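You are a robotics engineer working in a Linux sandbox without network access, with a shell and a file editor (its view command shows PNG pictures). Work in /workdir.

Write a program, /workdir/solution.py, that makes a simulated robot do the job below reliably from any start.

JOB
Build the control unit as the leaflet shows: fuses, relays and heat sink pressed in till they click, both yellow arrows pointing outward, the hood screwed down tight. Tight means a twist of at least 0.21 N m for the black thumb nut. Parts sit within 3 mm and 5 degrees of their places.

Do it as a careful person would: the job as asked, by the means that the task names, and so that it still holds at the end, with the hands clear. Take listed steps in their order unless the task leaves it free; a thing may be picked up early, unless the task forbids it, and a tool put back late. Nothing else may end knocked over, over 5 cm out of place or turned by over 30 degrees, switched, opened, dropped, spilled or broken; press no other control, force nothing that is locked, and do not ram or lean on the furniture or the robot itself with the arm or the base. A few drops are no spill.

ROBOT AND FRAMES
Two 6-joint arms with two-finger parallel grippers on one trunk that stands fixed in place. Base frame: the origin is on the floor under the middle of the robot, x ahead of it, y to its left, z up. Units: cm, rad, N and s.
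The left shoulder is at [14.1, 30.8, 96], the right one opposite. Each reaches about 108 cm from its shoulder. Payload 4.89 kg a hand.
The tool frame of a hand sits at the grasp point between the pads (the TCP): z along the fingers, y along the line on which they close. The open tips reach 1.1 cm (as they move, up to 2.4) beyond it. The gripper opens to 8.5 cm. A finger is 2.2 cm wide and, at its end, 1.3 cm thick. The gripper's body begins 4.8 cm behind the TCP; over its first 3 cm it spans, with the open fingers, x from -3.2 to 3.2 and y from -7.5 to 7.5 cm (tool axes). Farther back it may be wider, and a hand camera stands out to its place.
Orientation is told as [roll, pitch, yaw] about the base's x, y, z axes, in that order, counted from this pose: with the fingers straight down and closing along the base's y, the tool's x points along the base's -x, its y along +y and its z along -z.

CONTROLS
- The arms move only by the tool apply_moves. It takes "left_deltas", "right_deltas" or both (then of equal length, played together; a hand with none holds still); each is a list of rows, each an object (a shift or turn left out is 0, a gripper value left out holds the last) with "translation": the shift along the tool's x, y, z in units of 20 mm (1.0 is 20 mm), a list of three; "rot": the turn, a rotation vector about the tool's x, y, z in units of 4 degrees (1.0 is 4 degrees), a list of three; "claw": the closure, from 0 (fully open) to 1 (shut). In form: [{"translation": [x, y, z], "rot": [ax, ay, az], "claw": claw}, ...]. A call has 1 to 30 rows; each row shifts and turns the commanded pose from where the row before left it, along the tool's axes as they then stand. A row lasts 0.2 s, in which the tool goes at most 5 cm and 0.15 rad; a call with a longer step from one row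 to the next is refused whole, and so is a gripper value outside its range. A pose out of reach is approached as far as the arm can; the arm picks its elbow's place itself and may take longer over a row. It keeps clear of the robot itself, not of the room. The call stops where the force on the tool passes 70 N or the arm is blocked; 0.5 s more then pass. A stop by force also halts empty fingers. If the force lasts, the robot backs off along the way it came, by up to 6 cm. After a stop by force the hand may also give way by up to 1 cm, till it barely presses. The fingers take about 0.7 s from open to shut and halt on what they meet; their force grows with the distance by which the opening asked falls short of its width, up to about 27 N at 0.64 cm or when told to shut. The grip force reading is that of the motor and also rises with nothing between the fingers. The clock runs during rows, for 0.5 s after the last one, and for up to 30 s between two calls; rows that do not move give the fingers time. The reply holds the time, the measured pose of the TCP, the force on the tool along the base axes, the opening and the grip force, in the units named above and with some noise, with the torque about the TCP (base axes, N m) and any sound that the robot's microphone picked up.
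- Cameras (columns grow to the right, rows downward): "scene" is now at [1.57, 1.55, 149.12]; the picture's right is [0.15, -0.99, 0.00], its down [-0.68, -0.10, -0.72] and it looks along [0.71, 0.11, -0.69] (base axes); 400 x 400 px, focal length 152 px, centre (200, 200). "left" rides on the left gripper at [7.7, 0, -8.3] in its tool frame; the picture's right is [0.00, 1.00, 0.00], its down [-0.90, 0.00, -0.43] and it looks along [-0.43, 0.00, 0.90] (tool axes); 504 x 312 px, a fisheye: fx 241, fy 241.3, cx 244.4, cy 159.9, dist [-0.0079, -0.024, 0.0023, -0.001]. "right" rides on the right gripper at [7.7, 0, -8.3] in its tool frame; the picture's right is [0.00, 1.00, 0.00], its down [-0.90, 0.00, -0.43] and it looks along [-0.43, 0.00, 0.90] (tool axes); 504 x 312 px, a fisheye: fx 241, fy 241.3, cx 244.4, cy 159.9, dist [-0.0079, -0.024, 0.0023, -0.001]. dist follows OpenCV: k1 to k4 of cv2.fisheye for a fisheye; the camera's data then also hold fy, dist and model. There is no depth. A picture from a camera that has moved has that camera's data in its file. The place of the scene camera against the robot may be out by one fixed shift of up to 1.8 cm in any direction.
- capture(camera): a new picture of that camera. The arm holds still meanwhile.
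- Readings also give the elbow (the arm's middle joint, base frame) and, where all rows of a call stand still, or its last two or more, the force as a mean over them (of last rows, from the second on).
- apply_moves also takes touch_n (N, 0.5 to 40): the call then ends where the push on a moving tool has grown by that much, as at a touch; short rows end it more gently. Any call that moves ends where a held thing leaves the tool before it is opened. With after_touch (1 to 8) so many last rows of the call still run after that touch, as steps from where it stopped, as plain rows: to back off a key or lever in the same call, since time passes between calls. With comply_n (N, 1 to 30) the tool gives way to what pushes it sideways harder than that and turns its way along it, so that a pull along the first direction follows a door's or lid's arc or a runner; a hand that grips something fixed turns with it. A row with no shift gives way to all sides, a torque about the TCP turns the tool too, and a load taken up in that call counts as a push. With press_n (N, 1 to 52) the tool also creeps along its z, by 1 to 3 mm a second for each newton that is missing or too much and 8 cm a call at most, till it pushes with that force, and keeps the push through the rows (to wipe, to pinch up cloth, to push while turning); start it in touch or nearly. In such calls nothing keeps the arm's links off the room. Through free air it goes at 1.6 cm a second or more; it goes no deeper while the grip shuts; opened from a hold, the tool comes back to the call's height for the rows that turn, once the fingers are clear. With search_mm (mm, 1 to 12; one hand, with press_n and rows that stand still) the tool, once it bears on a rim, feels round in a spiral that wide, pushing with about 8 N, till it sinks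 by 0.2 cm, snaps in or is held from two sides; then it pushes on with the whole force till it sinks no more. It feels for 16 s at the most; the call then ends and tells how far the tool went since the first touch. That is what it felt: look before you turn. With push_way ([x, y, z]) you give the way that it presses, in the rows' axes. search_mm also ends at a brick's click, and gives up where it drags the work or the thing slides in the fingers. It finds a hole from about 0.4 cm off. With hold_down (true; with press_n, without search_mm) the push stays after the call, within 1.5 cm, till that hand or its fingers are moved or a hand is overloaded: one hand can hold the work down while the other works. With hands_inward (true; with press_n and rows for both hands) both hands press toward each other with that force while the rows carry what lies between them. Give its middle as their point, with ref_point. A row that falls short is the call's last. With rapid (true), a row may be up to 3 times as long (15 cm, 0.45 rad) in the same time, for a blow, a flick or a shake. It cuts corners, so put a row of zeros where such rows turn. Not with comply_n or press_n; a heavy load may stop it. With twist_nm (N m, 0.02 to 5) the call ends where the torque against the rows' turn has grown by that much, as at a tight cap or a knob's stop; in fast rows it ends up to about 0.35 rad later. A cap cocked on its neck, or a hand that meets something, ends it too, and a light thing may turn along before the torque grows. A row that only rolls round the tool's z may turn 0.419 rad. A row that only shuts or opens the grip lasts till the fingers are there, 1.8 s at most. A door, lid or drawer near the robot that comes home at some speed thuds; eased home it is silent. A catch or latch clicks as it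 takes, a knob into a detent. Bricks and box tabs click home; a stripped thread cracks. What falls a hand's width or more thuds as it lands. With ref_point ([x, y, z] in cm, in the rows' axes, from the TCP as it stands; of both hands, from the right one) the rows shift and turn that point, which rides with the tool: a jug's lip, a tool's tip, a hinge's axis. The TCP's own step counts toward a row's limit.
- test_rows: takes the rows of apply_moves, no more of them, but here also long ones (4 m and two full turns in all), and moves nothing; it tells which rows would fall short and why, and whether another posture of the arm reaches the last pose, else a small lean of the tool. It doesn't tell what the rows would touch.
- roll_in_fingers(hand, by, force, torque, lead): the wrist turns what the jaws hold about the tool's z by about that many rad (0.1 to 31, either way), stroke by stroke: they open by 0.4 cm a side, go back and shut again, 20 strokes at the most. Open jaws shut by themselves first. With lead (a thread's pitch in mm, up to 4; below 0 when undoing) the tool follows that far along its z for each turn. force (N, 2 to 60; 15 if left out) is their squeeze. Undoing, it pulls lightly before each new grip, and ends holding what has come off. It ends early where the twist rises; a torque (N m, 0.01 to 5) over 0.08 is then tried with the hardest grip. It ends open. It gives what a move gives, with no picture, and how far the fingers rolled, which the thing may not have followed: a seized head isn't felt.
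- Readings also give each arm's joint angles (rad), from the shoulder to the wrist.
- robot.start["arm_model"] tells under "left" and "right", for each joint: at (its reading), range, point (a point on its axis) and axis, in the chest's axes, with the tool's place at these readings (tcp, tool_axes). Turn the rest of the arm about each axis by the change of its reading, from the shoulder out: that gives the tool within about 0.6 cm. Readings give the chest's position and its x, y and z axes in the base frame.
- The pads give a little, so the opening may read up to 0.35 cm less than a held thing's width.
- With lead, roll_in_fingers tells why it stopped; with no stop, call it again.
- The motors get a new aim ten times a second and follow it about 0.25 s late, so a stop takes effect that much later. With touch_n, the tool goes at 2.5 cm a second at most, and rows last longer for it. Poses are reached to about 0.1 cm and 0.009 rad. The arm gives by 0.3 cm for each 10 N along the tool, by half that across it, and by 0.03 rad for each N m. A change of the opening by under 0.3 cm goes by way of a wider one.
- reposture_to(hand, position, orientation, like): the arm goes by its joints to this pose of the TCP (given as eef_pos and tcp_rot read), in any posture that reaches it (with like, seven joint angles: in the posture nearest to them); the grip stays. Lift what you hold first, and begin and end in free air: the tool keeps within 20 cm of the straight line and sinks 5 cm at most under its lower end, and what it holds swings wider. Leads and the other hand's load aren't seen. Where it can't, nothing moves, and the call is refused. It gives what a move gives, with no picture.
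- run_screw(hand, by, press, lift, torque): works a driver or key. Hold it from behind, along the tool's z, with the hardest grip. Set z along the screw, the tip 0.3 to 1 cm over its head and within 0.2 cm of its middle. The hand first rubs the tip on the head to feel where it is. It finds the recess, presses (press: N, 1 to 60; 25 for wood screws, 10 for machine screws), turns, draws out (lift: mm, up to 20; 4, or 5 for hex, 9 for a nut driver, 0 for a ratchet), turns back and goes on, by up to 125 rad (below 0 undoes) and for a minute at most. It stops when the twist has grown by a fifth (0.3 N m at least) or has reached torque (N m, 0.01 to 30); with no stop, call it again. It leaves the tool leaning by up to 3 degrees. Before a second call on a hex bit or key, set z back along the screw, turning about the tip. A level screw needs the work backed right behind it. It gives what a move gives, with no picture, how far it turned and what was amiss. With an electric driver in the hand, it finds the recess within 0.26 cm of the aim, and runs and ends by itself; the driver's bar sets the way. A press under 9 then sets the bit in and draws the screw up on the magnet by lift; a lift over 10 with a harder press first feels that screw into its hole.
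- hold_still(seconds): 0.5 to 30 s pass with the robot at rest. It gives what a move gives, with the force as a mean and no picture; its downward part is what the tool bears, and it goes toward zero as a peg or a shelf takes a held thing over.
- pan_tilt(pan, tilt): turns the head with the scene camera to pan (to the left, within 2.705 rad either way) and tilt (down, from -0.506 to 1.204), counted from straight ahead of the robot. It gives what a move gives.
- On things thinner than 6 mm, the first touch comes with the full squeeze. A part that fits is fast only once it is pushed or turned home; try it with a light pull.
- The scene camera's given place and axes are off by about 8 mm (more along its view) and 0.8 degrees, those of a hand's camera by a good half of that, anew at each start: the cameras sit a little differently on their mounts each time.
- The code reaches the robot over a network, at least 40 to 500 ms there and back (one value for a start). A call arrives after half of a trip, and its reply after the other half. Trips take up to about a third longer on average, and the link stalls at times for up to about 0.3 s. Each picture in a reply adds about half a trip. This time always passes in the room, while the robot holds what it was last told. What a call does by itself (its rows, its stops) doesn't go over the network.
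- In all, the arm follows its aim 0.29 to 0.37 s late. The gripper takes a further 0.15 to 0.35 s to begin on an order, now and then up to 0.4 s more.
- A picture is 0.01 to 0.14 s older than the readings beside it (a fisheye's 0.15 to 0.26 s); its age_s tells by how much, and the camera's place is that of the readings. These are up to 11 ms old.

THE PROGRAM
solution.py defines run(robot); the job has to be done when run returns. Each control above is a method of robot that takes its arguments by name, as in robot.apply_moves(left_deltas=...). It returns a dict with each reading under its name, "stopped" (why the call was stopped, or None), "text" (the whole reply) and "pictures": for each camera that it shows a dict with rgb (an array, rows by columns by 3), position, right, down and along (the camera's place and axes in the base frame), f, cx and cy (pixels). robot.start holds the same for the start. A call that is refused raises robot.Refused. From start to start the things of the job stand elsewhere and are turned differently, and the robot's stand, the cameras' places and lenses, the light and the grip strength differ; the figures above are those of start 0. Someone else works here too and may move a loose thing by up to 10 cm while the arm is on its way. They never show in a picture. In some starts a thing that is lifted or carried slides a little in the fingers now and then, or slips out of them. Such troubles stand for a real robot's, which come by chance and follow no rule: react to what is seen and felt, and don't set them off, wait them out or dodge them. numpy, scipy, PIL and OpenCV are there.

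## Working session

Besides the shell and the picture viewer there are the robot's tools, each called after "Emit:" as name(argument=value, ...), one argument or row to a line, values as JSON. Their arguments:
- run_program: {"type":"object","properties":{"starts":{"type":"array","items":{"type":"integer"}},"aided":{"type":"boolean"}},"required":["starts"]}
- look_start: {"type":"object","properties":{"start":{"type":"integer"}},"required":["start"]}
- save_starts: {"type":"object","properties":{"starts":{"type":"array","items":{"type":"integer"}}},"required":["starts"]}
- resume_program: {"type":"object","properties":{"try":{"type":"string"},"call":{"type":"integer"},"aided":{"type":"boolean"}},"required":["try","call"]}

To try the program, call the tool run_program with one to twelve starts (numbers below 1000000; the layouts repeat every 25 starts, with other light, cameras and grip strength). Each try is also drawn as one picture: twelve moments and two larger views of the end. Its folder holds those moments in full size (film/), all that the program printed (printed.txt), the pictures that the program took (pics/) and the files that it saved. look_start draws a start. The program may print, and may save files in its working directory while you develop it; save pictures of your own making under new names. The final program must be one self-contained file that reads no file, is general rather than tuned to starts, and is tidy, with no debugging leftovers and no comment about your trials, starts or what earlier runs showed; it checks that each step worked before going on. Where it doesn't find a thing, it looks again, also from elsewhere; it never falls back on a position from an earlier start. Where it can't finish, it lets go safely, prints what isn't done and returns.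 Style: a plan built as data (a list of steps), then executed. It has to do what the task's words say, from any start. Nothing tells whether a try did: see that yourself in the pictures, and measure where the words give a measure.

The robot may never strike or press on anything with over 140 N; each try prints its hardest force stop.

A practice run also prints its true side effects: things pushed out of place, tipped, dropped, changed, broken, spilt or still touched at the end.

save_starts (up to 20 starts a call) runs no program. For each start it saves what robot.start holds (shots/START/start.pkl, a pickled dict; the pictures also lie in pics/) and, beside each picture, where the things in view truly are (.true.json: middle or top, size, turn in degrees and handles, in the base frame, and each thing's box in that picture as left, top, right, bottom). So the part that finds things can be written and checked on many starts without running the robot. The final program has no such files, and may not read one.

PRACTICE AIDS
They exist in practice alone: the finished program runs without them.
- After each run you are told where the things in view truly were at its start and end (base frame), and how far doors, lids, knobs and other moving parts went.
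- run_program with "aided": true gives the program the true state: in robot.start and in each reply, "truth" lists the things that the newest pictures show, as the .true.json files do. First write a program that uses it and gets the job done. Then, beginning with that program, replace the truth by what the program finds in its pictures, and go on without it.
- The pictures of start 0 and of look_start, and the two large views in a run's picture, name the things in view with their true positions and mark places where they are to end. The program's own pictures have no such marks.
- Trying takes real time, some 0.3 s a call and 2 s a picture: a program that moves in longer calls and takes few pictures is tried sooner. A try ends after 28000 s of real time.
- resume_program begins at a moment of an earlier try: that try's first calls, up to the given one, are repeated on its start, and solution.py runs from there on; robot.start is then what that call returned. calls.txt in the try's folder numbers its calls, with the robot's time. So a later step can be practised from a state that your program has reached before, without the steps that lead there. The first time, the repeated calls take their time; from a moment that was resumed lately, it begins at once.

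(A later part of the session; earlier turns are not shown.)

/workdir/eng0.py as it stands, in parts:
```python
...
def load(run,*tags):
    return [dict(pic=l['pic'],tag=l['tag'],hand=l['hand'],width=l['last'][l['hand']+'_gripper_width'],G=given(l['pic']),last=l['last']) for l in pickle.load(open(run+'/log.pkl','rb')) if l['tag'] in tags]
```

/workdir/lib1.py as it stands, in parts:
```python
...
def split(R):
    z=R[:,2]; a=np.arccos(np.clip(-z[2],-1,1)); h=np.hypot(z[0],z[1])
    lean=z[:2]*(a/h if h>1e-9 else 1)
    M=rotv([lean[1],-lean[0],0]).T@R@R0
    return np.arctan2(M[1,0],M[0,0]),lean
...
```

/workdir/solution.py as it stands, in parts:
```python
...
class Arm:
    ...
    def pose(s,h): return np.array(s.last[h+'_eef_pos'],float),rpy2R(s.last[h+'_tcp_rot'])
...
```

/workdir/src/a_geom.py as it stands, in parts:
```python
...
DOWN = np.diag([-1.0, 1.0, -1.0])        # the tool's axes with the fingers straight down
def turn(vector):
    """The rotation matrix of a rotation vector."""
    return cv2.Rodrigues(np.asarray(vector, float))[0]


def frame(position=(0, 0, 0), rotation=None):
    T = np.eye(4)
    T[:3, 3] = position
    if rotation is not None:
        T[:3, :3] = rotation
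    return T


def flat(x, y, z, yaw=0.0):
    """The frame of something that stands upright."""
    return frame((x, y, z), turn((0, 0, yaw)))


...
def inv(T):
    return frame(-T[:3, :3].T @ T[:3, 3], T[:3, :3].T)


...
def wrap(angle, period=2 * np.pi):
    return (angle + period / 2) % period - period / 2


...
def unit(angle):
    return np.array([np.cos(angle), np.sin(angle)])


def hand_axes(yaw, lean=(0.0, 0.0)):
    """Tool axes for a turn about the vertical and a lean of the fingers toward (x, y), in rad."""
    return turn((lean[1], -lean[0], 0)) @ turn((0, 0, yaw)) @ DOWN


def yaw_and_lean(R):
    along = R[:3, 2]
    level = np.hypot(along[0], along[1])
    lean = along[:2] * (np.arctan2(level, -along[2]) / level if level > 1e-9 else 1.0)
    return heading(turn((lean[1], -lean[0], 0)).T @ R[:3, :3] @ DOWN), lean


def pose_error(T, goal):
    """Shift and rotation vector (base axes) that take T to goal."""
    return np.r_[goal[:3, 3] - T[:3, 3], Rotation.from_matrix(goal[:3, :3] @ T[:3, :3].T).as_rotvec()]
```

```bash
cd /workdir && cat > src/b_arm.py <<'E'


# ---------------------------------------------------------------- the arms

FULL_OPENING = 8.5
CAMERA_MOUNT = frame((7.69, 0, -8.3), np.array([[0, 1, 0], [-0.9027, 0, -0.4303], [-0.4303, 0, 0.9027]]).T)


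class Trouble(Exception):
    """A step did not go as planned."""


def fingertip(opening):
    """How far the fingertips reach beyond the TCP at this opening."""
    return np.sqrt(5.75 ** 2 - (opening / 2 - 0.57) ** 2) - 3.3


def finger_blocks(opening):
    """Pads, links and knuckles as (middle y, size x, size y, from z, to z) in the tool frame."""
    tip = fingertip(opening)
    return [(side * (opening / 2 + out), size_x, size_y, tip - top, tip - end)
            for side in (-1, 1)
            for out, size_x, size_y, top, end in ((0.5, 2.2, 1.0, 4, 0), (1.3, 1.8, 1.2, 4, 0.9), (2.2, 3.9, 4.4, 8, 3.6))]


class Arm:
    """One arm: its reach, its moves and its camera."""

    def __init__(self, robot, side):
        self.robot, self.side = robot, side
        model = robot.start["arm_model"][side]
        joints = np.array(model["point"]) + robot.start["chest position"]
        axes = np.array(model["axis"])
        tcp = np.array(model["tcp"]) + robot.start["chest position"]
        self.shoulder = joints[0]
        self.span = sum(np.linalg.norm(np.cross(joints[b] - joints[a], axes[1])) for a, b in ((1, 3), (3, 4)))
        self.sidestep = (joints[5] - joints[0]) @ axes[1]
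        self.wrist_link = abs((joints[6] - joints[5]) @ axes[5])
        self.hand_length = abs((tcp - joints[5]) @ axes[6])
        self.lens = np.eye(4)             # the camera's true place against its given one
        self.calibrated = False
        self.bias = np.zeros(6)           # from the readings to the pose that the pictures give
        self.sounds = ""
        self.note(robot.start)

    def note(self, reply):
        self.reply = reply
        axes = Rotation.from_euler("xyz", reply[self.side + "_tcp_rot"]).as_matrix() @ DOWN
        self.read_pose = frame(reply[self.side + "_eef_pos"], axes)
        self.pose = frame(self.read_pose[:3, 3] + self.bias[:3], turn(self.bias[3:]) @ axes)
        self.opening = reply[self.side + "_gripper_width"]
        self.force = np.array(reply[self.side + "_wrist_force"])
        self.sounds += " " + str(reply.get("sound") or "")
        return reply

    def posture(self, T):
        """The bearing of the arm's plane and the two wrist joints' places for the tool pose T."""
        outer = T[:3, 3] - self.hand_length * T[:3, 2]
        way = outer - self.shoulder
        bearing = np.arctan2(way[1], way[0]) - np.arcsin(np.clip(self.sidestep / np.hypot(way[0], way[1]), -1, 1))
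        across = np.r_[unit(bearing + np.pi / 2), 0]
        link = np.cross(T[:3, 2], across)
        return bearing, outer, outer - self.wrist_link * link / np.linalg.norm(link)

    def roll(self, T):
        _, outer, inner = self.posture(T)
        link = (outer - inner) / self.wrist_link
        return np.arctan2(link @ T[:3, 1], -link @ T[:3, 0])

    def spare_reach(self, T):
        """By how many cm the arm could stretch farther than to T; negative where T is out of reach."""
        stretch = np.sqrt(max(np.sum((self.posture(T)[2] - self.shoulder) ** 2) - self.sidestep ** 2, 0))
        return min(self.span - stretch, stretch - 22, (2.96 - abs(self.roll(T))) * 30)

    def between(self, start, goal, step, angle=0.13):
        """Poses along the straight way to goal; the wrist rolls the way round that its range allows."""
        (yaw0, lean0), (yaw1, lean1) = yaw_and_lean(start), yaw_and_lean(goal)
        expected = self.posture(goal)[0] - self.roll(goal) - self.posture(start)[0] + self.roll(start)
        swing = expected + wrap(yaw1 - yaw0 - expected)
        shift = goal[:3, 3] - start[:3, 3]
        count = max(1, int(np.ceil(max(np.linalg.norm(shift) / step, np.hypot(swing, np.linalg.norm(lean1 - lean0)) / angle))))
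        return [frame(start[:3, 3] + shift * f, hand_axes(yaw0 + swing * f, lean0 + (lean1 - lean0) * f))
                for f in np.arange(1, count + 1) / count]

    def play(self, rows, **options):
        """Runs rows; tells why they were cut short, or None."""
        for first in range(0, len(rows), 30):
            reply = self.note(self.robot.apply_moves(**{self.side + "_deltas": rows[first:first + 30]}, **options))
            short = [key for key in reply if "reach" in key]
            if reply["stopped"] or short:
                return reply["stopped"] or short[0]
        return None

    def rows_to(self, goals, step):
        rows, last = [], self.pose
        for goal in goals:
            for T in self.between(last, goal, step):
                change = inv(last) @ T
                rows.append({"translation": (change[:3, 3] / 2).tolist(),
                             "rot": (Rotation.from_matrix(change[:3, :3]).as_rotvec(degrees=True) / 4).tolist()})
                last = T
        return rows

    def move(self, *goals, step=4.0, rest=2, opening=None, **options):
        rows = self.rows_to(goals, step) + [{} for _ in range(rest)]
        if opening is not None:
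            rows[0]["claw"] = float(np.clip(1 - opening / FULL_OPENING, 0, 1))
        return self.play(rows, **options)

    def grip(self, opening):
        self.play([{"claw": float(np.clip(1 - opening / FULL_OPENING, 0, 1))}, {}, {}])
        return self.opening

    def look(self):
        view = View(self, self.robot.capture(camera=self.side)["pictures"][self.side])
        self.bias += 0.3 * (pose_error(self.read_pose, view.tool) - self.bias)
        self.pose = view.tool
        return view
E
cat > dev.py <<'E'


# ================= development logging (not part of the final program)
import pickle as _pk, time as _time, traceback as _tb
LOG = []; TRUTH = []
class Spy:
    def __init__(s, robot):
        s._r = robot; s.start = robot.start; s.Refused = robot.Refused; s.last = robot.start; s.n = 0; s.pics = 0; s.tag = ''; s.calls = []
    def __getattr__(s, name):
        f = getattr(s._r, name)
        def call(**kw):
            r = f(**kw); s.n += 1
            if name == 'capture':
                s.pics += 1
                p = r['pictures'][kw['camera']]
                LOG.append(dict(n=s.n, tag=s.tag, hand=kw['camera'], pic={k: v for k, v in p.items() if k != 'rgb'}, truth=r.get('truth'),
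                                last={k: v for k, v in s.last.items() if k not in ('pictures', 'arm_model')}))
                s.truth = r.get('truth')
            else:
                s.last = r
                s.calls.append(dict(n=s.n, name=name, kw={k: (len(v) if 'deltas' in k else v) for k, v in kw.items()}, r={k: v for k, v in r.items() if k != 'pictures'}))
            return r
        return call
_run = run
def run(robot):
    global SPY
    SPY = Spy(robot); t0 = _time.time(); c0 = _time.process_time()
    try:
        _run(SPY)
    except Exception:
        print(_tb.format_exc())
    finally:
        _pk.dump(dict(log=LOG, calls=SPY.calls, start={k: v for k, v in robot.start.items() if k != 'pictures'}), open('log.pkl', 'wb'))
        print('real %.0f s, cpu %.0f s, calls %d, pictures %d, clock %s' % (_time.time() - t0, _time.process_time() - c0, SPY.n, SPY.pics, SPY.last.get('clock')))
E
cat > exp1.py <<'E'
class View:
    def __init__(s, arm, p):
        R=np.array([p['right'],p['down'],p['along']]).T; U,_,V=np.linalg.svd(R)
        s.tool=frame(p['position'],U@V)@inv(CAMERA_MOUNT)
def run(robot):
    arms=[Arm(robot,s) for s in ('left','right')]
    seen={}
    def look(a,tag):
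        robot.tag=tag; a.look()
        for t in robot.truth or []: seen[(t['name'],round(t['centre'][0]),round(t['centre'][1]))]=t
    park={}
    for a in arms:
        sg=1 if a.side=='left' else -1
        up=a.pose.copy(); up[2,3]=112
        park[a]=frame((48,sg*62,112),hand_axes(0))
        print(a.move(up,park[a]))
    for a in arms:
        sg=1 if a.side=='left' else -1
        for x,y,lean in [(56,50,0),(70,55,.1),(83,48,.26),(83,14,.26),(70,20,.1),(56,14,0)]:
            T=frame((x,sg*y,112),hand_axes(0,(lean,0)))
            r=a.move(T,rest=3); 
            if r: print(r,a.spare_reach(T))
            look(a,'survey')
        print(a.roll(a.pose),a.reply[a.side+'_joint angles'])
        a.move(park[a])
    for t in seen.values(): print(t['name'],t['centre'],t['yaw'])
    ch=[t for t in seen.values() if 'chassis' in t['name']][0]
    C=flat(*ch['centre'][:2],74,np.radians(ch['yaw']))
    a=max(arms,key=lambda a:a.spare_reach(frame(C[:3,3],hand_axes(0))))
    b=np.arctan2(*(C[:2,3]-a.shoulder[:2])[::-1])
    def aim(P,dist,yaw,lean):
        R=hand_axes(yaw,lean); M=frame((0,0,0),R)@CAMERA_MOUNT
        return frame(np.asarray(P)-M[:3,2]*dist-M[:3,3],R)
    for yaw,lean,d in [(0,-.3,24),(0,.3,24),(1.6,0.1,25),(2.7,0.1,25),(-1.6,0.1,25),(-1.0,-.3,24)]:
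        T=aim(C[:3,3],d,b+yaw,lean*unit(b+yaw))
        print(T[:3,3].round(1),a.spare_reach(T).round(1),a.move(T,rest=3),a.roll(a.pose).round(3),a.reply[a.side+'_joint angles'][-1]); look(a,'calib')
    cur=a
    for t in sorted(seen.values(),key=lambda t:-t['centre'][1]):
        if 'chassis' in t['name']: continue
        P=np.array(t['centre']); P[2]=74
        opts=[]
        for a in arms:
            b=np.arctan2(*(P[:2]-a.shoulder[:2])[::-1])
            for lean in (0,.15,.3,.45,.6):
                T=aim(P,30 if 'hood' in t['name'] else 21,b,lean*unit(b))
                if a.spare_reach(T)>1: opts.append((lean+(a is not cur)*.2,a.side,T,a))
        if not opts: print('no view of',t['name']); continue
        _,_,T,a=min(opts,key=lambda o:o[:2])
        if a is not cur:
            up=cur.pose.copy(); up[2,3]=max(up[2,3],95); cur.move(up,park[cur]); cur=a
        if T[2,3]<86.5: T[2,3]=86.5
        r=a.move(T,rest=3)
        if r: print(t['name'],r)
        look(a,'near '+t['name'])
E
cat src/a_geom.py src/b_arm.py exp1.py dev.py > solution.py
```

```text
(no output)
```

Emit:
run_program(
  starts=[2,7],
  aided=true,
)

```text
start 2: the program ran to its end; ended at 112 s after 75 calls; force stops 4, the hardest at 104 N; side effects: none; picture: runs/009_start2/film.png
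truly, at the start (base frame, cm): control board middle [48.5, -20.5, 75.4], turned 169.0 degrees; white spacer middle [54.6, -8.8, 74.6], turned 32.0 degrees; white spacer middle [92.7, -59.3, 74.6], turned -5.0 degrees; white spacer middle [89.9, -44.0, 74.6], turned 98.0 degrees; white spacer middle [86.2, -18.6, 74.6], turned -112.0 degrees; cooling fan middle [91.5, -29.9, 76.5], turned 60.0 degrees; mains inlet middle [87.0, -53.1, 75.6], turned 172.0 degrees; clear hood middle [105.5, -43.2, 78.7], turned -39.0 degrees; cartridge fuse middle [69.5, -16.9, 75.3], turned -38.0 degrees; cartridge fuse middle [72.4, -13.1, 75.3], turned -38.0 degrees; plug-in relay middle [73.4, -4.1, 75.2], turned 100.0 degrees; heat sink middle [63.5, -22.5, 75.2], turned 76.0 degrees; black thumb nut middle [91.0, -67.4, 74.9], turned 118.0 degrees; black thumb nut middle [98.8, -75.9, 74.9], turned 130.0 degrees; fuse rest middle [70.9, -15.1, 74.6], turned -38.0 degrees; steel chassis middle [73.3, -38.4, 77.9], turned -45.0 degrees
truly, at the end (base frame, cm): control board middle [48.5, -20.5, 75.4], turned 169.0 degrees; white spacer middle [54.6, -8.8, 74.6], turned 32.0 degrees; white spacer middle [92.7, -59.3, 74.6], turned -5.0 degrees; cooling fan middle [91.5, -29.9, 76.5], turned 60.0 degrees; mains inlet middle [87.0, -53.1, 75.6], turned 172.0 degrees; clear hood middle [105.5, -43.2, 78.7], turned -39.0 degrees; cartridge fuse middle [69.5, -16.9, 75.3], turned -38.0 degrees; cartridge fuse middle [72.4, -13.1, 75.3], turned -38.0 degrees; plug-in relay middle [73.4, -4.1, 75.2], turned 100.0 degrees; heat sink middle [63.5, -22.5, 75.2], turned 76.0 degrees; black thumb nut middle [91.0, -67.4, 74.9], turned 118.0 degrees; black thumb nut middle [98.8, -75.9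, 74.9], turned 130.0 degrees; steel chassis middle [73.3, -38.4, 77.9], turned -45.0 degrees
stopped in row 21 (left hand): the force on the tool passed its limit at 75 N (the readings are from after the stop); the commanded pose is now the measured one
None
stopped in row 2 (left hand): the force on the tool passed its limit at 104 N (the readings are from after the stop); the commanded pose is now the measured one 16.958454587804653
stopped in row 3 (left hand): the force on the tool passed its limit at 70 N (the readings are from after the stop); the commanded pose is now the measured one 11.189969840778247
-0.2766738700547479 [0.274, 0.152, 0.0, 1.468, 1.625, 1.571, 0.278]
0.2840047707824374 [0.281, 0.164, 0.0, 1.443, 1.604, 1.571, 0.284]
control board [48.5, -20.5, 75.4] 169.0
white spacer [54.6, -8.8, 74.6] 32.0
white spacer [92.7, -59.3, 74.6] -5.0
white spacer [89.9, -44.0, 74.6] 98.0
white spacer [86.2, -18.6, 74.6] -112.0
cooling fan [91.5, -29.9, 76.5] 60.0
mains inlet [87.0, -53.1, 75.6] 172.0
clear hood [105.5, -43.2, 78.7] -39.0
cartridge fuse [69.5, -16.9, 75.3] -38.0
cartridge fuse [72.4, -13.1, 75.3] -38.0
plug-in relay [73.4, -4.1, 75.2] 100.0
plug-in relay [93.9, -21.3, 75.2] 122.0
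heat sink [63.5, -22.5, 75.2] 76.0
black thumb nut [91.0, -67.4, 74.9] 118.0
black thumb nut [98.8, -75.9, 74.9] 130.0
leaflet [100.9, -7.8, 87.3] -46.0
steel chassis [73.3, -38.4, 77.9] -45.0
fuse rest [70.9, -15.1, 74.6] -38.0
[ 74.7 -38.3  87.5] 14.1 None -0.17 -0.171
[ 66.8 -38.7  86. ] 21.7 None -0.237 -0.237
[ 73.7 -42.9  87.9] 22.8 None -1.906 -1.906
[ 77.4 -40.1  87.9] 1.1 None -2.921 -2.922
[ 73.2 -33.9  87.9] 22.9 None 1.498 1.497
[ 74.1 -39.6  87.5] 18.0 None 0.691 0.691
real 95 s, cpu 1 s, calls 75, pictures 35, clock 111.3

start 7: the program ran to its end; ended at 145 s after 82 calls; force stops 0; side effects: none; picture: runs/009_start7/film.png
truly, at the start (base frame, cm): control board middle [73.9, 45.8, 75.4], turned 48.0 degrees; white spacer middle [60.5, 37.8, 74.6], turned 14.0 degrees; white spacer middle [93.7, 8.1, 74.6], turned 49.0 degrees; white spacer middle [61.7, 17.5, 74.6], turned -36.0 degrees; cooling fan middle [66.5, -9.9, 76.5], turned 135.0 degrees; mains inlet middle [91.7, 22.8, 75.6], turned -56.0 degrees; clear hood middle [90.2, -12.3, 78.7], turned 170.0 degrees; cartridge fuse middle [88.7, 33.3, 75.3], turned -109.0 degrees; cartridge fuse middle [93.3, 31.7, 75.3], turned -109.0 degrees; plug-in relay middle [102.2, 50.2, 75.2], turned 142.0 degrees; plug-in relay middle [81.1, 62.4, 75.2], turned -89.0 degrees; heat sink middle [91.3, 52.4, 75.2], turned 112.0 degrees; black thumb nut middle [67.0, -26.8, 74.9], turned -152.0 degrees; black thumb nut middle [66.3, 0.8, 74.9], turned -127.0 degrees; steel chassis middle [74.7, 21.0, 77.9], turned -90.0 degrees
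truly, at the end (base frame, cm): control board middle [73.9, 45.8, 75.4], turned 48.0 degrees; cooling fan middle [66.5, -9.9, 76.5], turned 135.0 degrees; mains inlet middle [91.7, 22.8, 75.6], turned -56.0 degrees; clear hood middle [90.2, -12.3, 78.7], turned 170.0 degrees; black thumb nut middle [67.0, -26.8, 74.9], turned -152.0 degrees; black thumb nut middle [66.3, 0.8, 74.9], turned -127.0 degrees; blue power relay middle [87.3, -66.6, 76.7], turned 180.0 degrees; orange power relay middle [81.2, -66.6, 76.7], turned 180.0 degrees; black power relay middle [93.4, -66.6, 76.7], turned 180.0 degrees; black power relay middle [75.1, -66.6, 76.7], turned 180.0 degrees; white lane tray middle [81.2, -73.5, 75.0], turned -90.0 degrees; blue power relay middle [69.0, -66.6, 76.7], turned 180.0 degrees
None
None
-0.2795995299070346 [0.278, 0.154, 0.0, 1.464, 1.616, 1.571, 0.279]
0.2743192621895759 [0.276, 0.157, 0.0, 1.463, 1.618, 1.576, 0.272]
control board [73.9, 45.8, 75.4] 48.0
white spacer [60.5, 37.8, 74.6] 14.0
white spacer [93.7, 8.1, 74.6] 49.0
white spacer [61.7, 17.5, 74.6] -36.0
cooling fan [66.5, -9.9, 76.5] 135.0
mains inlet [91.7, 22.8, 75.6] -56.0
clear hood [90.2, -12.3, 78.7] 170.0
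cartridge fuse [88.7, 33.3, 75.3] -109.0
cartridge fuse [93.3, 31.7, 75.3] -109.0
plug-in relay [102.2, 50.2, 75.2] 142.0
plug-in relay [81.1, 62.4, 75.2] -89.0
heat sink [91.3, 52.4, 75.2] 112.0
black thumb nut [67.0, -26.8, 74.9] -152.0
black thumb nut [66.3, 0.8, 74.9] -127.0
blue power relay [69.0, -66.6, 76.7] 180.0
black power relay [75.1, -66.6, 76.7] 180.0
fuse rest [90.9, 32.5, 74.6] -109.0
steel chassis [74.7, 21.0, 77.9] -90.0
white spacer [99.7, 41.5, 74.6] -84.0
orange power relay [81.2, -66.6, 76.7] 180.0
blue power relay [87.3, -66.6, 76.7] 180.0
[76.1 20.6 87.5] 9.8 None 0.156 -0.157
[68.5 22.9 86. ] 26.2 None 0.222 -0.222
[73.5 16.7 87.9] 18.5 None -1.505 1.506
[78.  18.  87.9] 11.8 None -2.566 2.567
[76.1 25.2 87.9] 18.4 None 1.88 -1.88
[75.1 19.6 87.5] 14.0 None 1.063 -1.061
real 106 s, cpu 1 s, calls 82, pictures 38, clock 144.8
```

View /workdir/runs/009_start2/film.png

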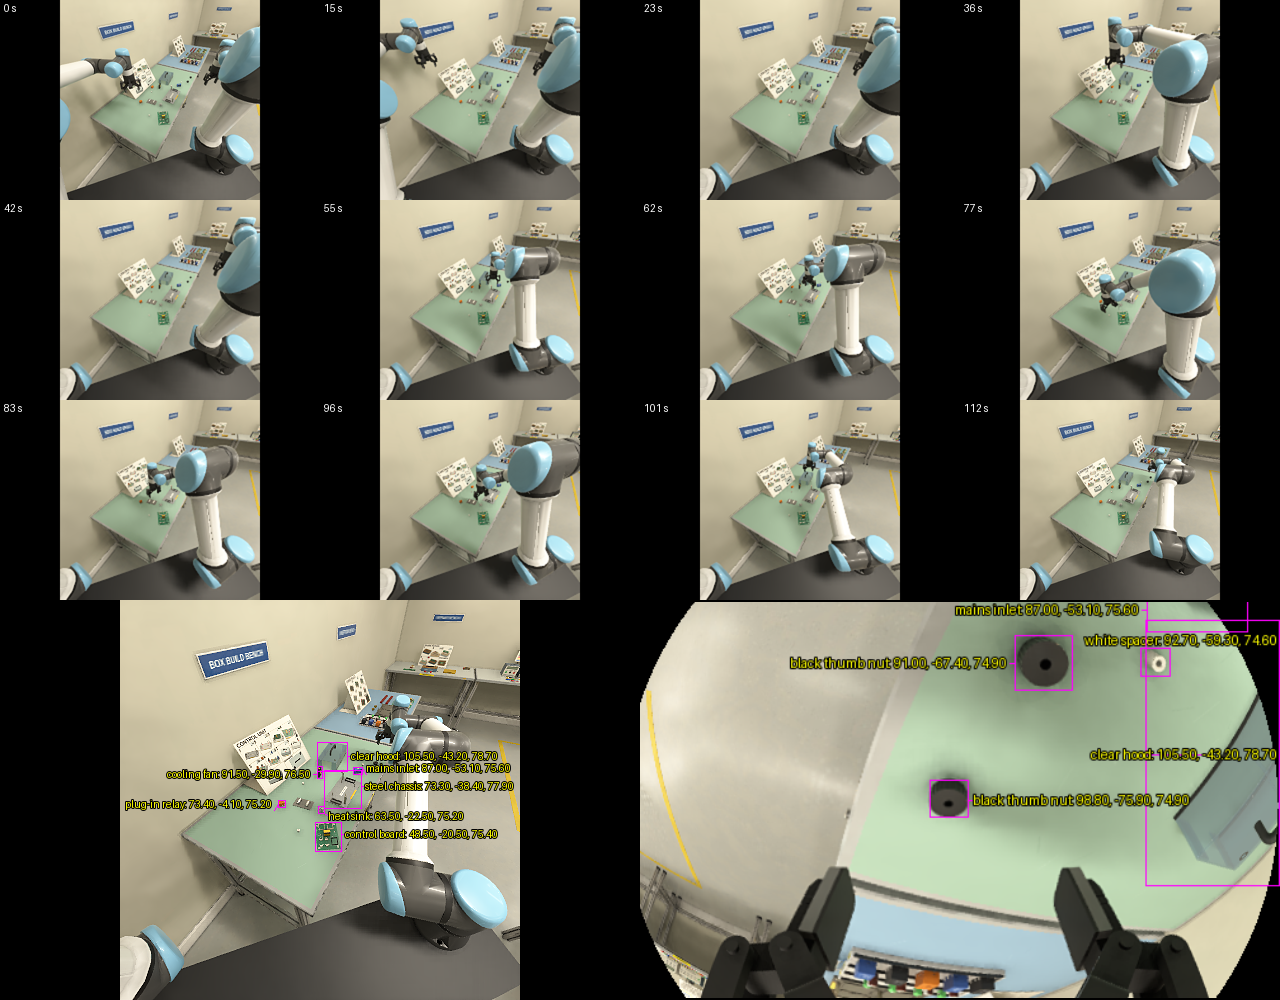

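```bash
cd /workdir && python3 - <<'E'
import pickle,cv2,numpy as np,glob
d=pickle.load(open('runs/009_start2/log.pkl','rb'))
for c in d['calls'][:12]: print(c['n'],c['r']['left_eef_pos'],c['r']['left_wrist_force'],c['r']['left_elbow'],c['r']['left_joint angles'],c['r']['stopped'])
print(d['calls'][0]['r']['text'])
ims=[cv2.imread(f'shots/{s}/pics/000_scene.png') for s in (2,9,10,11,14,16,18,21,0,1,3,5)]
cv2.imwrite('/tmp/a.png',np.vstack([np.hstack(ims[i:i+4]) for i in range(0,12,4)]))
E
```

```text
1 [48.8, 56.67, 112.56] [-5.6, -5.5, 3.4] [1.05, 37.73, 137.73] [-0.62, -0.155, 0.0, 1.768, 1.646, 1.59, -0.593] stopped in row 21 (left hand): the force on the tool passed its limit at 75 N (the readings are from after the stop); the commanded pose is now the measured one
2 [48.77, 56.7, 112.64] [-4.9, -4.5, 4.0] [1.39, 37.54, 137.75] [-0.627, -0.154, 0.0, 1.761, 1.632, 1.58, -0.609] None
3 [55.58, 49.83, 112.41] [-20.0, -6.2, 3.7] [5.58, 41.2, 138.37] [-0.433, -0.021, 0.0, 1.642, 1.627, 1.56, -0.401] None
5 [56.35, 49.97, 112.1] [-6.4, -3.1, 1.2] [5.24, 41.01, 138.33] [-0.424, -0.028, 0.0, 1.669, 1.691, 1.569, -0.304] stopped in row 2 (left hand): the force on the tool passed its limit at 104 N (the readings are from after the stop); the commanded pose is now the measured one
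7 [56.94, 49.71, 112.07] [-7.5, -4.8, 3.0] [5.13, 41.03, 138.65] [-0.417, -0.03, 0.0, 1.681, 1.731, 1.566, -0.272] stopped in row 3 (left hand): the force on the tool passed its limit at 70 N (the readings are from after the stop); the commanded pose is now the measured one
9 [83.13, 13.74, 112.3] [-0.2, 0.3, -0.5] [31.98, 36.04, 129.16] [0.197, 0.681, 0.0, 0.777, 1.698, 1.6, 0.182] None
11 [69.64, 20.04, 111.73] [-1.2, 0.1, 0.4] [20.24, 39.2, 136.07] [0.138, 0.349, 0.0, 1.25, 1.698, 1.588, 0.141] None
13 [56.0, 14.07, 111.92] [0.3, 0.0, -0.3] [12.15, 39.69, 137.84] [0.274, 0.152, 0.0, 1.468, 1.625, 1.571, 0.278] None
15 [48.12, 57.71, 112.39] [-4.0, -3.0, 3.0] [1.0, 37.36, 137.97] [-0.649, -0.159, 0.0, 1.772, 1.639, 1.59, -0.628] stopped in row 14 (left hand): the force on the tool passed its limit at 74 N (the readings are from after the stop); the commanded pose is now the measured one
16 [48.17, 57.53, 112.4] [-0.1, 0.3, 1.6] [1.21, 37.65, 138.07] [-0.651, -0.154, 0.0, 1.765, 1.623, 1.58, -0.641] None
18 [48.17, 57.53, 112.4] [-0.5, -0.2, 0.3] [1.21, 37.65, 138.07] [-0.651, -0.154, 0.0, 1.765, 1.623, 1.58, -0.641] None
20 [48.16, 57.53, 112.4] [-0.5, -0.7, -0.4] [1.21, 37.65, 138.07] [-0.651, -0.154, 0.0, 1.765, 1.623, 1.58, -0.641] None
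clock: 5.0
left_eef_pos: [48.8, 56.67, 112.56]
left_tcp_rot: [0.035, -0.018, 0.026]
left_wrist_force: [-5.6, -5.5, 3.4]
left_wrist_torque: [0.52, -0.24, 0.42]
left_gripper_width: 8.03
left_finger_force: 2.3
left_joint angles: [-0.62, -0.155, 0.0, 1.768, 1.646, 1.59, -0.593]
left_elbow: [1.05, 37.73, 137.73]
right_eef_pos: [51.36, -60.83, 101.58]
right_tcp_rot: [0.0, 0.0, 0.0]
right_wrist_force: [0.1, -1.7, -0.2]
right_wrist_torque: [0.02, -0.02, 0.0]
right_gripper_width: 8.53
right_finger_force: 0.0
right_joint angles: [-0.668, 0.003, 0.0, 1.897, 1.901, 1.571, -0.668]
right_elbow: [6.7, -41.61, 138.56]
left joints allow a turn about the tool's z of: [2.443, -3.665]
chest position: [-0.04, -0.02, 96.0]
chest axes: [[1.0, 0.0001, 0.0003], [-0.0001, 1.0, 0.0004], [-0.0003, -0.0004, 1.0]]
head pan, tilt: [-0.297, 0.791]
stops so far: 1, the hardest at 75 N
stopped in row 21 (left hand): the force on the tool passed its limit at 75 N (the readings are from after the stop); the commanded pose is now the measured one
```

View /tmp/a.png

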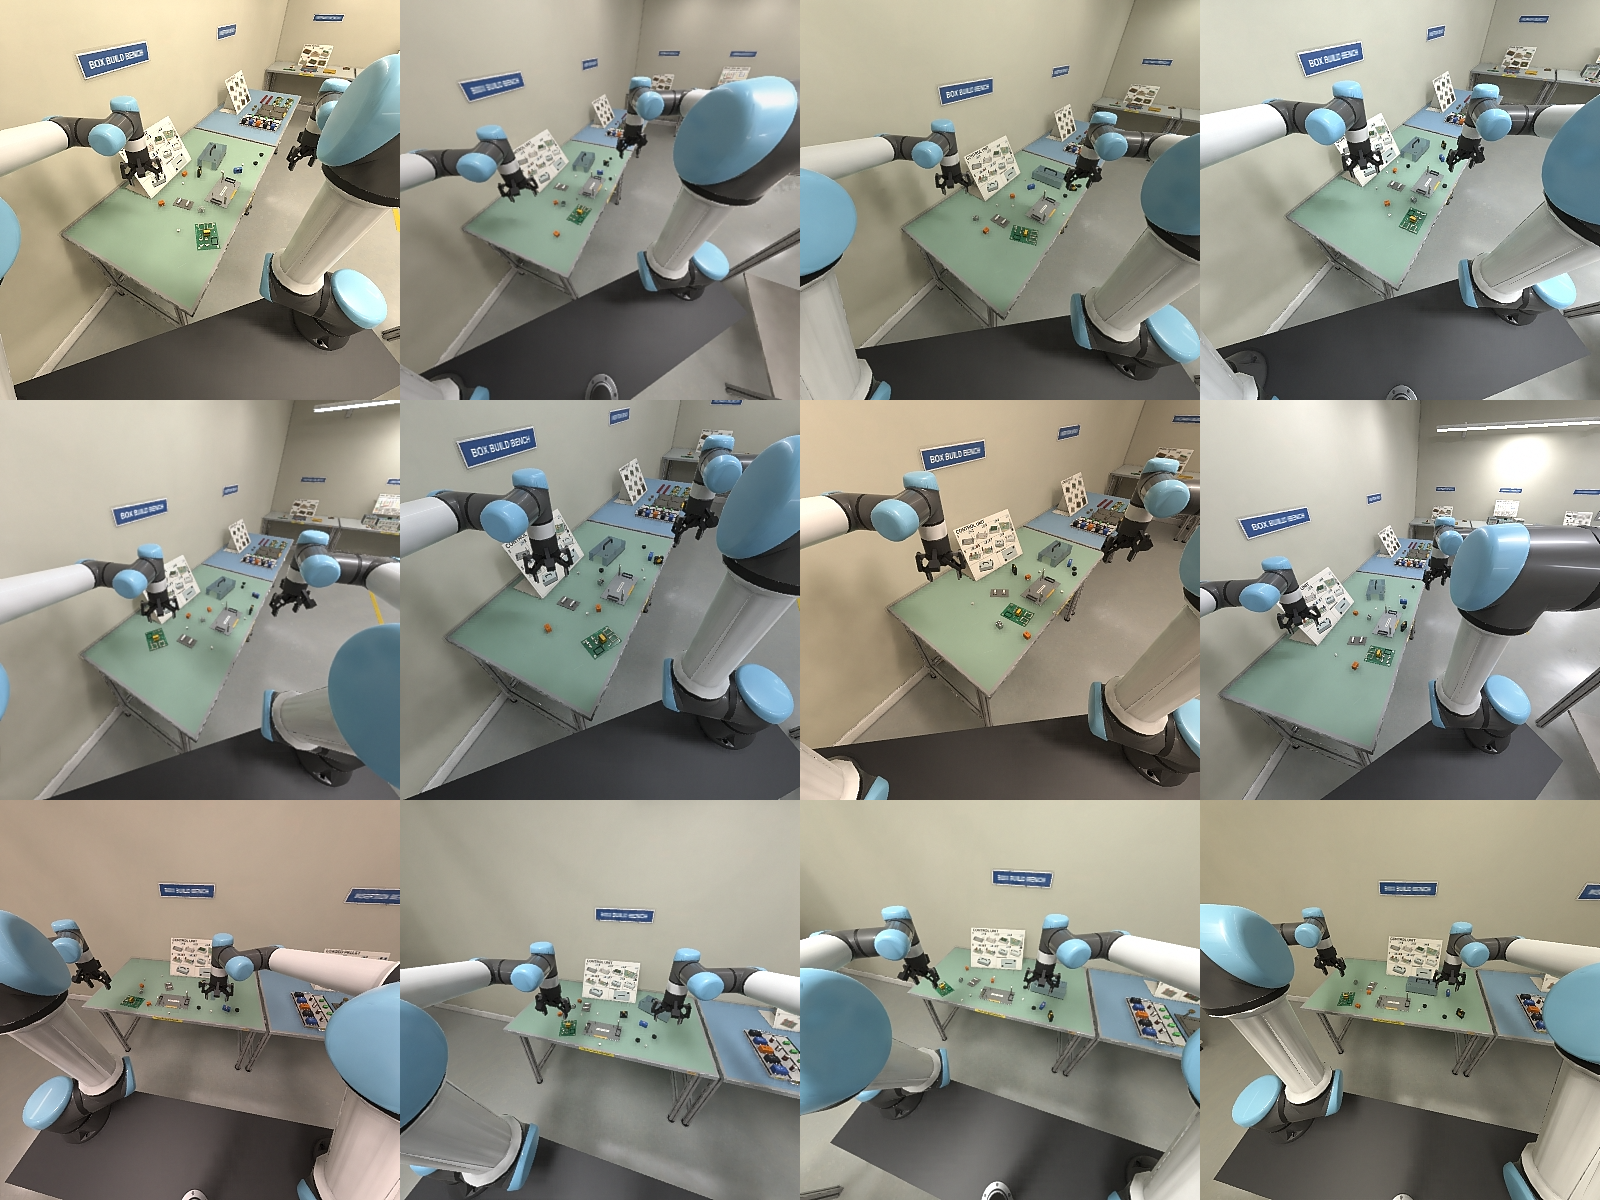

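```bash
cd /workdir && cat > dl.py <<'E'
import pickle,glob,cv2,numpy as np,os
def load(run):
    if not os.path.isdir(run): run=glob.glob('/workdir/runs/'+run+'*')[0]
    d=pickle.load(open(run+'/log.pkl','rb'))
    fs=[f for f in sorted(glob.glob(run+'/pics/*.png'),key=lambda f:int(os.path.basename(f).split('_')[0])) if not os.path.basename(f).startswith('000')]
    for l,f in zip(d['log'],fs):
        assert l['hand'] in os.path.basename(f),(f,l['hand'])
        l['pic']['rgb']=np.ascontiguousarray(cv2.imread(f)[...,::-1]); l['file']=f
    return d
def m(ims,out,cols=3):
    ims=list(ims)
    while len(ims)%cols: ims.append(ims[0]*0)
    cv2.imwrite(out,np.vstack([np.hstack(ims[i:i+cols]) for i in range(0,len(ims),cols)])[...,::-1])
E
ls runs/009_start7/pics | sed -n 5,12p; python3 - <<'E'
from dl import *
a=load('009_start7')['log']; b=load('009_start2')['log']
m([l['pic']['rgb'] for l in [a[i] for i in (0,1,2,3,4,5,9,10,11)]+[b[i] for i in (3,4,5,8,9,10)]],'/tmp/a.png')
E
```

```text
000_scene.json
000_scene.png
005_left.json
005_left.png
008_left.json
008_left.png
010_left.json
010_left.png
```

View /tmp/a.png

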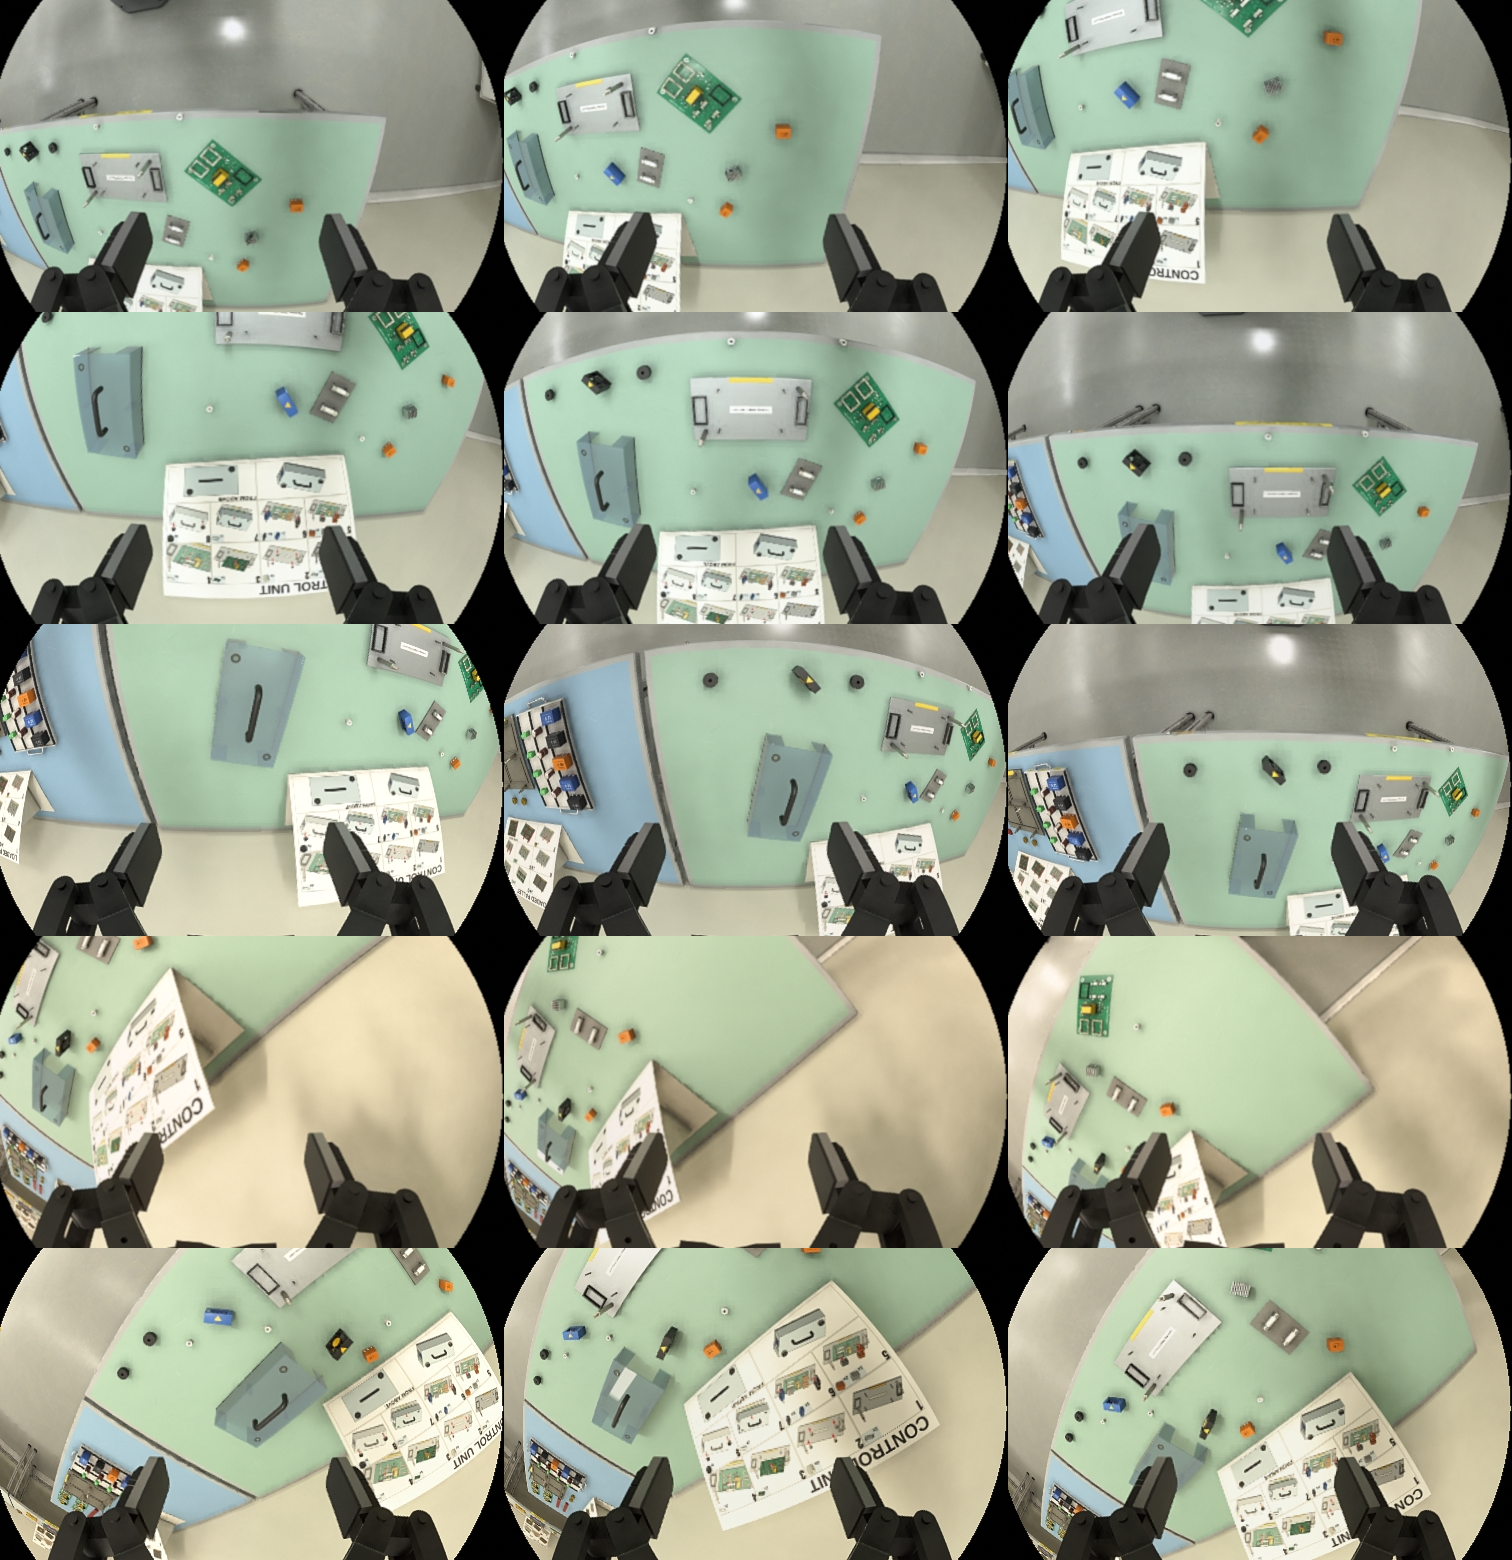

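```bash
cd /workdir && python3 - <<'E'
from dl import *
a=load('009_start2')['log']
for l in a:
    for t in l['truth']:
        if t['name']=='leaflet': print(t)
import json
for s in range(25):
    for c in ('scene','left','right'):
        for t in json.load(open(f'shots/{s}/pics/000_{c}.true.json'))['things']:
            if t['name']=='leaflet': print(s,c,t)
L8=pickle.load(open('runs/008_start6/log.pkl','rb'));L6=pickle.load(open('runs/006_start6/log.pkl','rb'))
def crop(p,x,y,w=120,h=90,f=4): return cv2.resize(np.ascontiguousarray(p['pic']['rgb'][y-h//2:y+h//2,x-w//2:x+w//2]),None,fx=f,fy=f,interpolation=cv2.INTER_CUBIC)
m([crop(L8[i],244,160) for i in (28,29,30,31,32)]+[crop(L6[i],244,160) for i in (37,38,40,43,44,48,49)],'/tmp/a.png')
E
```

```text
{'name': 'leaflet', 'centre': [100.9, -7.8, 87.3], 'size': [42.0, 19.3, 26.5], 'yaw': -46.0, 'tilt': 0, 'foot_top_z': [74.0, 100.5]}
{'name': 'leaflet', 'centre': [100.9, -7.8, 87.3], 'size': [42.0, 19.3, 26.5], 'yaw': -46.0, 'tilt': 0, 'foot_top_z': [74.0, 100.5]}
{'name': 'leaflet', 'centre': [100.9, -7.8, 87.3], 'size': [42.0, 19.3, 26.5], 'yaw': -46.0, 'tilt': 0, 'foot_top_z': [74.0, 100.5]}
{'name': 'leaflet', 'centre': [100.9, -7.8, 87.3], 'size': [42.0, 19.3, 26.5], 'yaw': -46.0, 'tilt': 0, 'foot_top_z': [74.0, 100.5]}
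{'name': 'leaflet', 'centre': [100.9, -7.8, 87.3], 'size': [42.0, 19.3, 26.5], 'yaw': -46.0, 'tilt': 0, 'foot_top_z': [74.0, 100.5]}
{'name': 'leaflet', 'centre': [103.6, -7.2, 87.3], 'size': [42.0, 19.3, 26.5], 'yaw': -49.0, 'tilt': 0, 'foot_top_z': [74.0, 100.5]}
{'name': 'leaflet', 'centre': [103.6, -7.2, 87.3], 'size': [42.0, 19.3, 26.5], 'yaw': -49.0, 'tilt': 0, 'foot_top_z': [74.0, 100.5]}
{'name': 'leaflet', 'centre': [103.6, -7.2, 87.3], 'size': [42.0, 19.3, 26.5], 'yaw': -49.0, 'tilt': 0, 'foot_top_z': [74.0, 100.5]}
```

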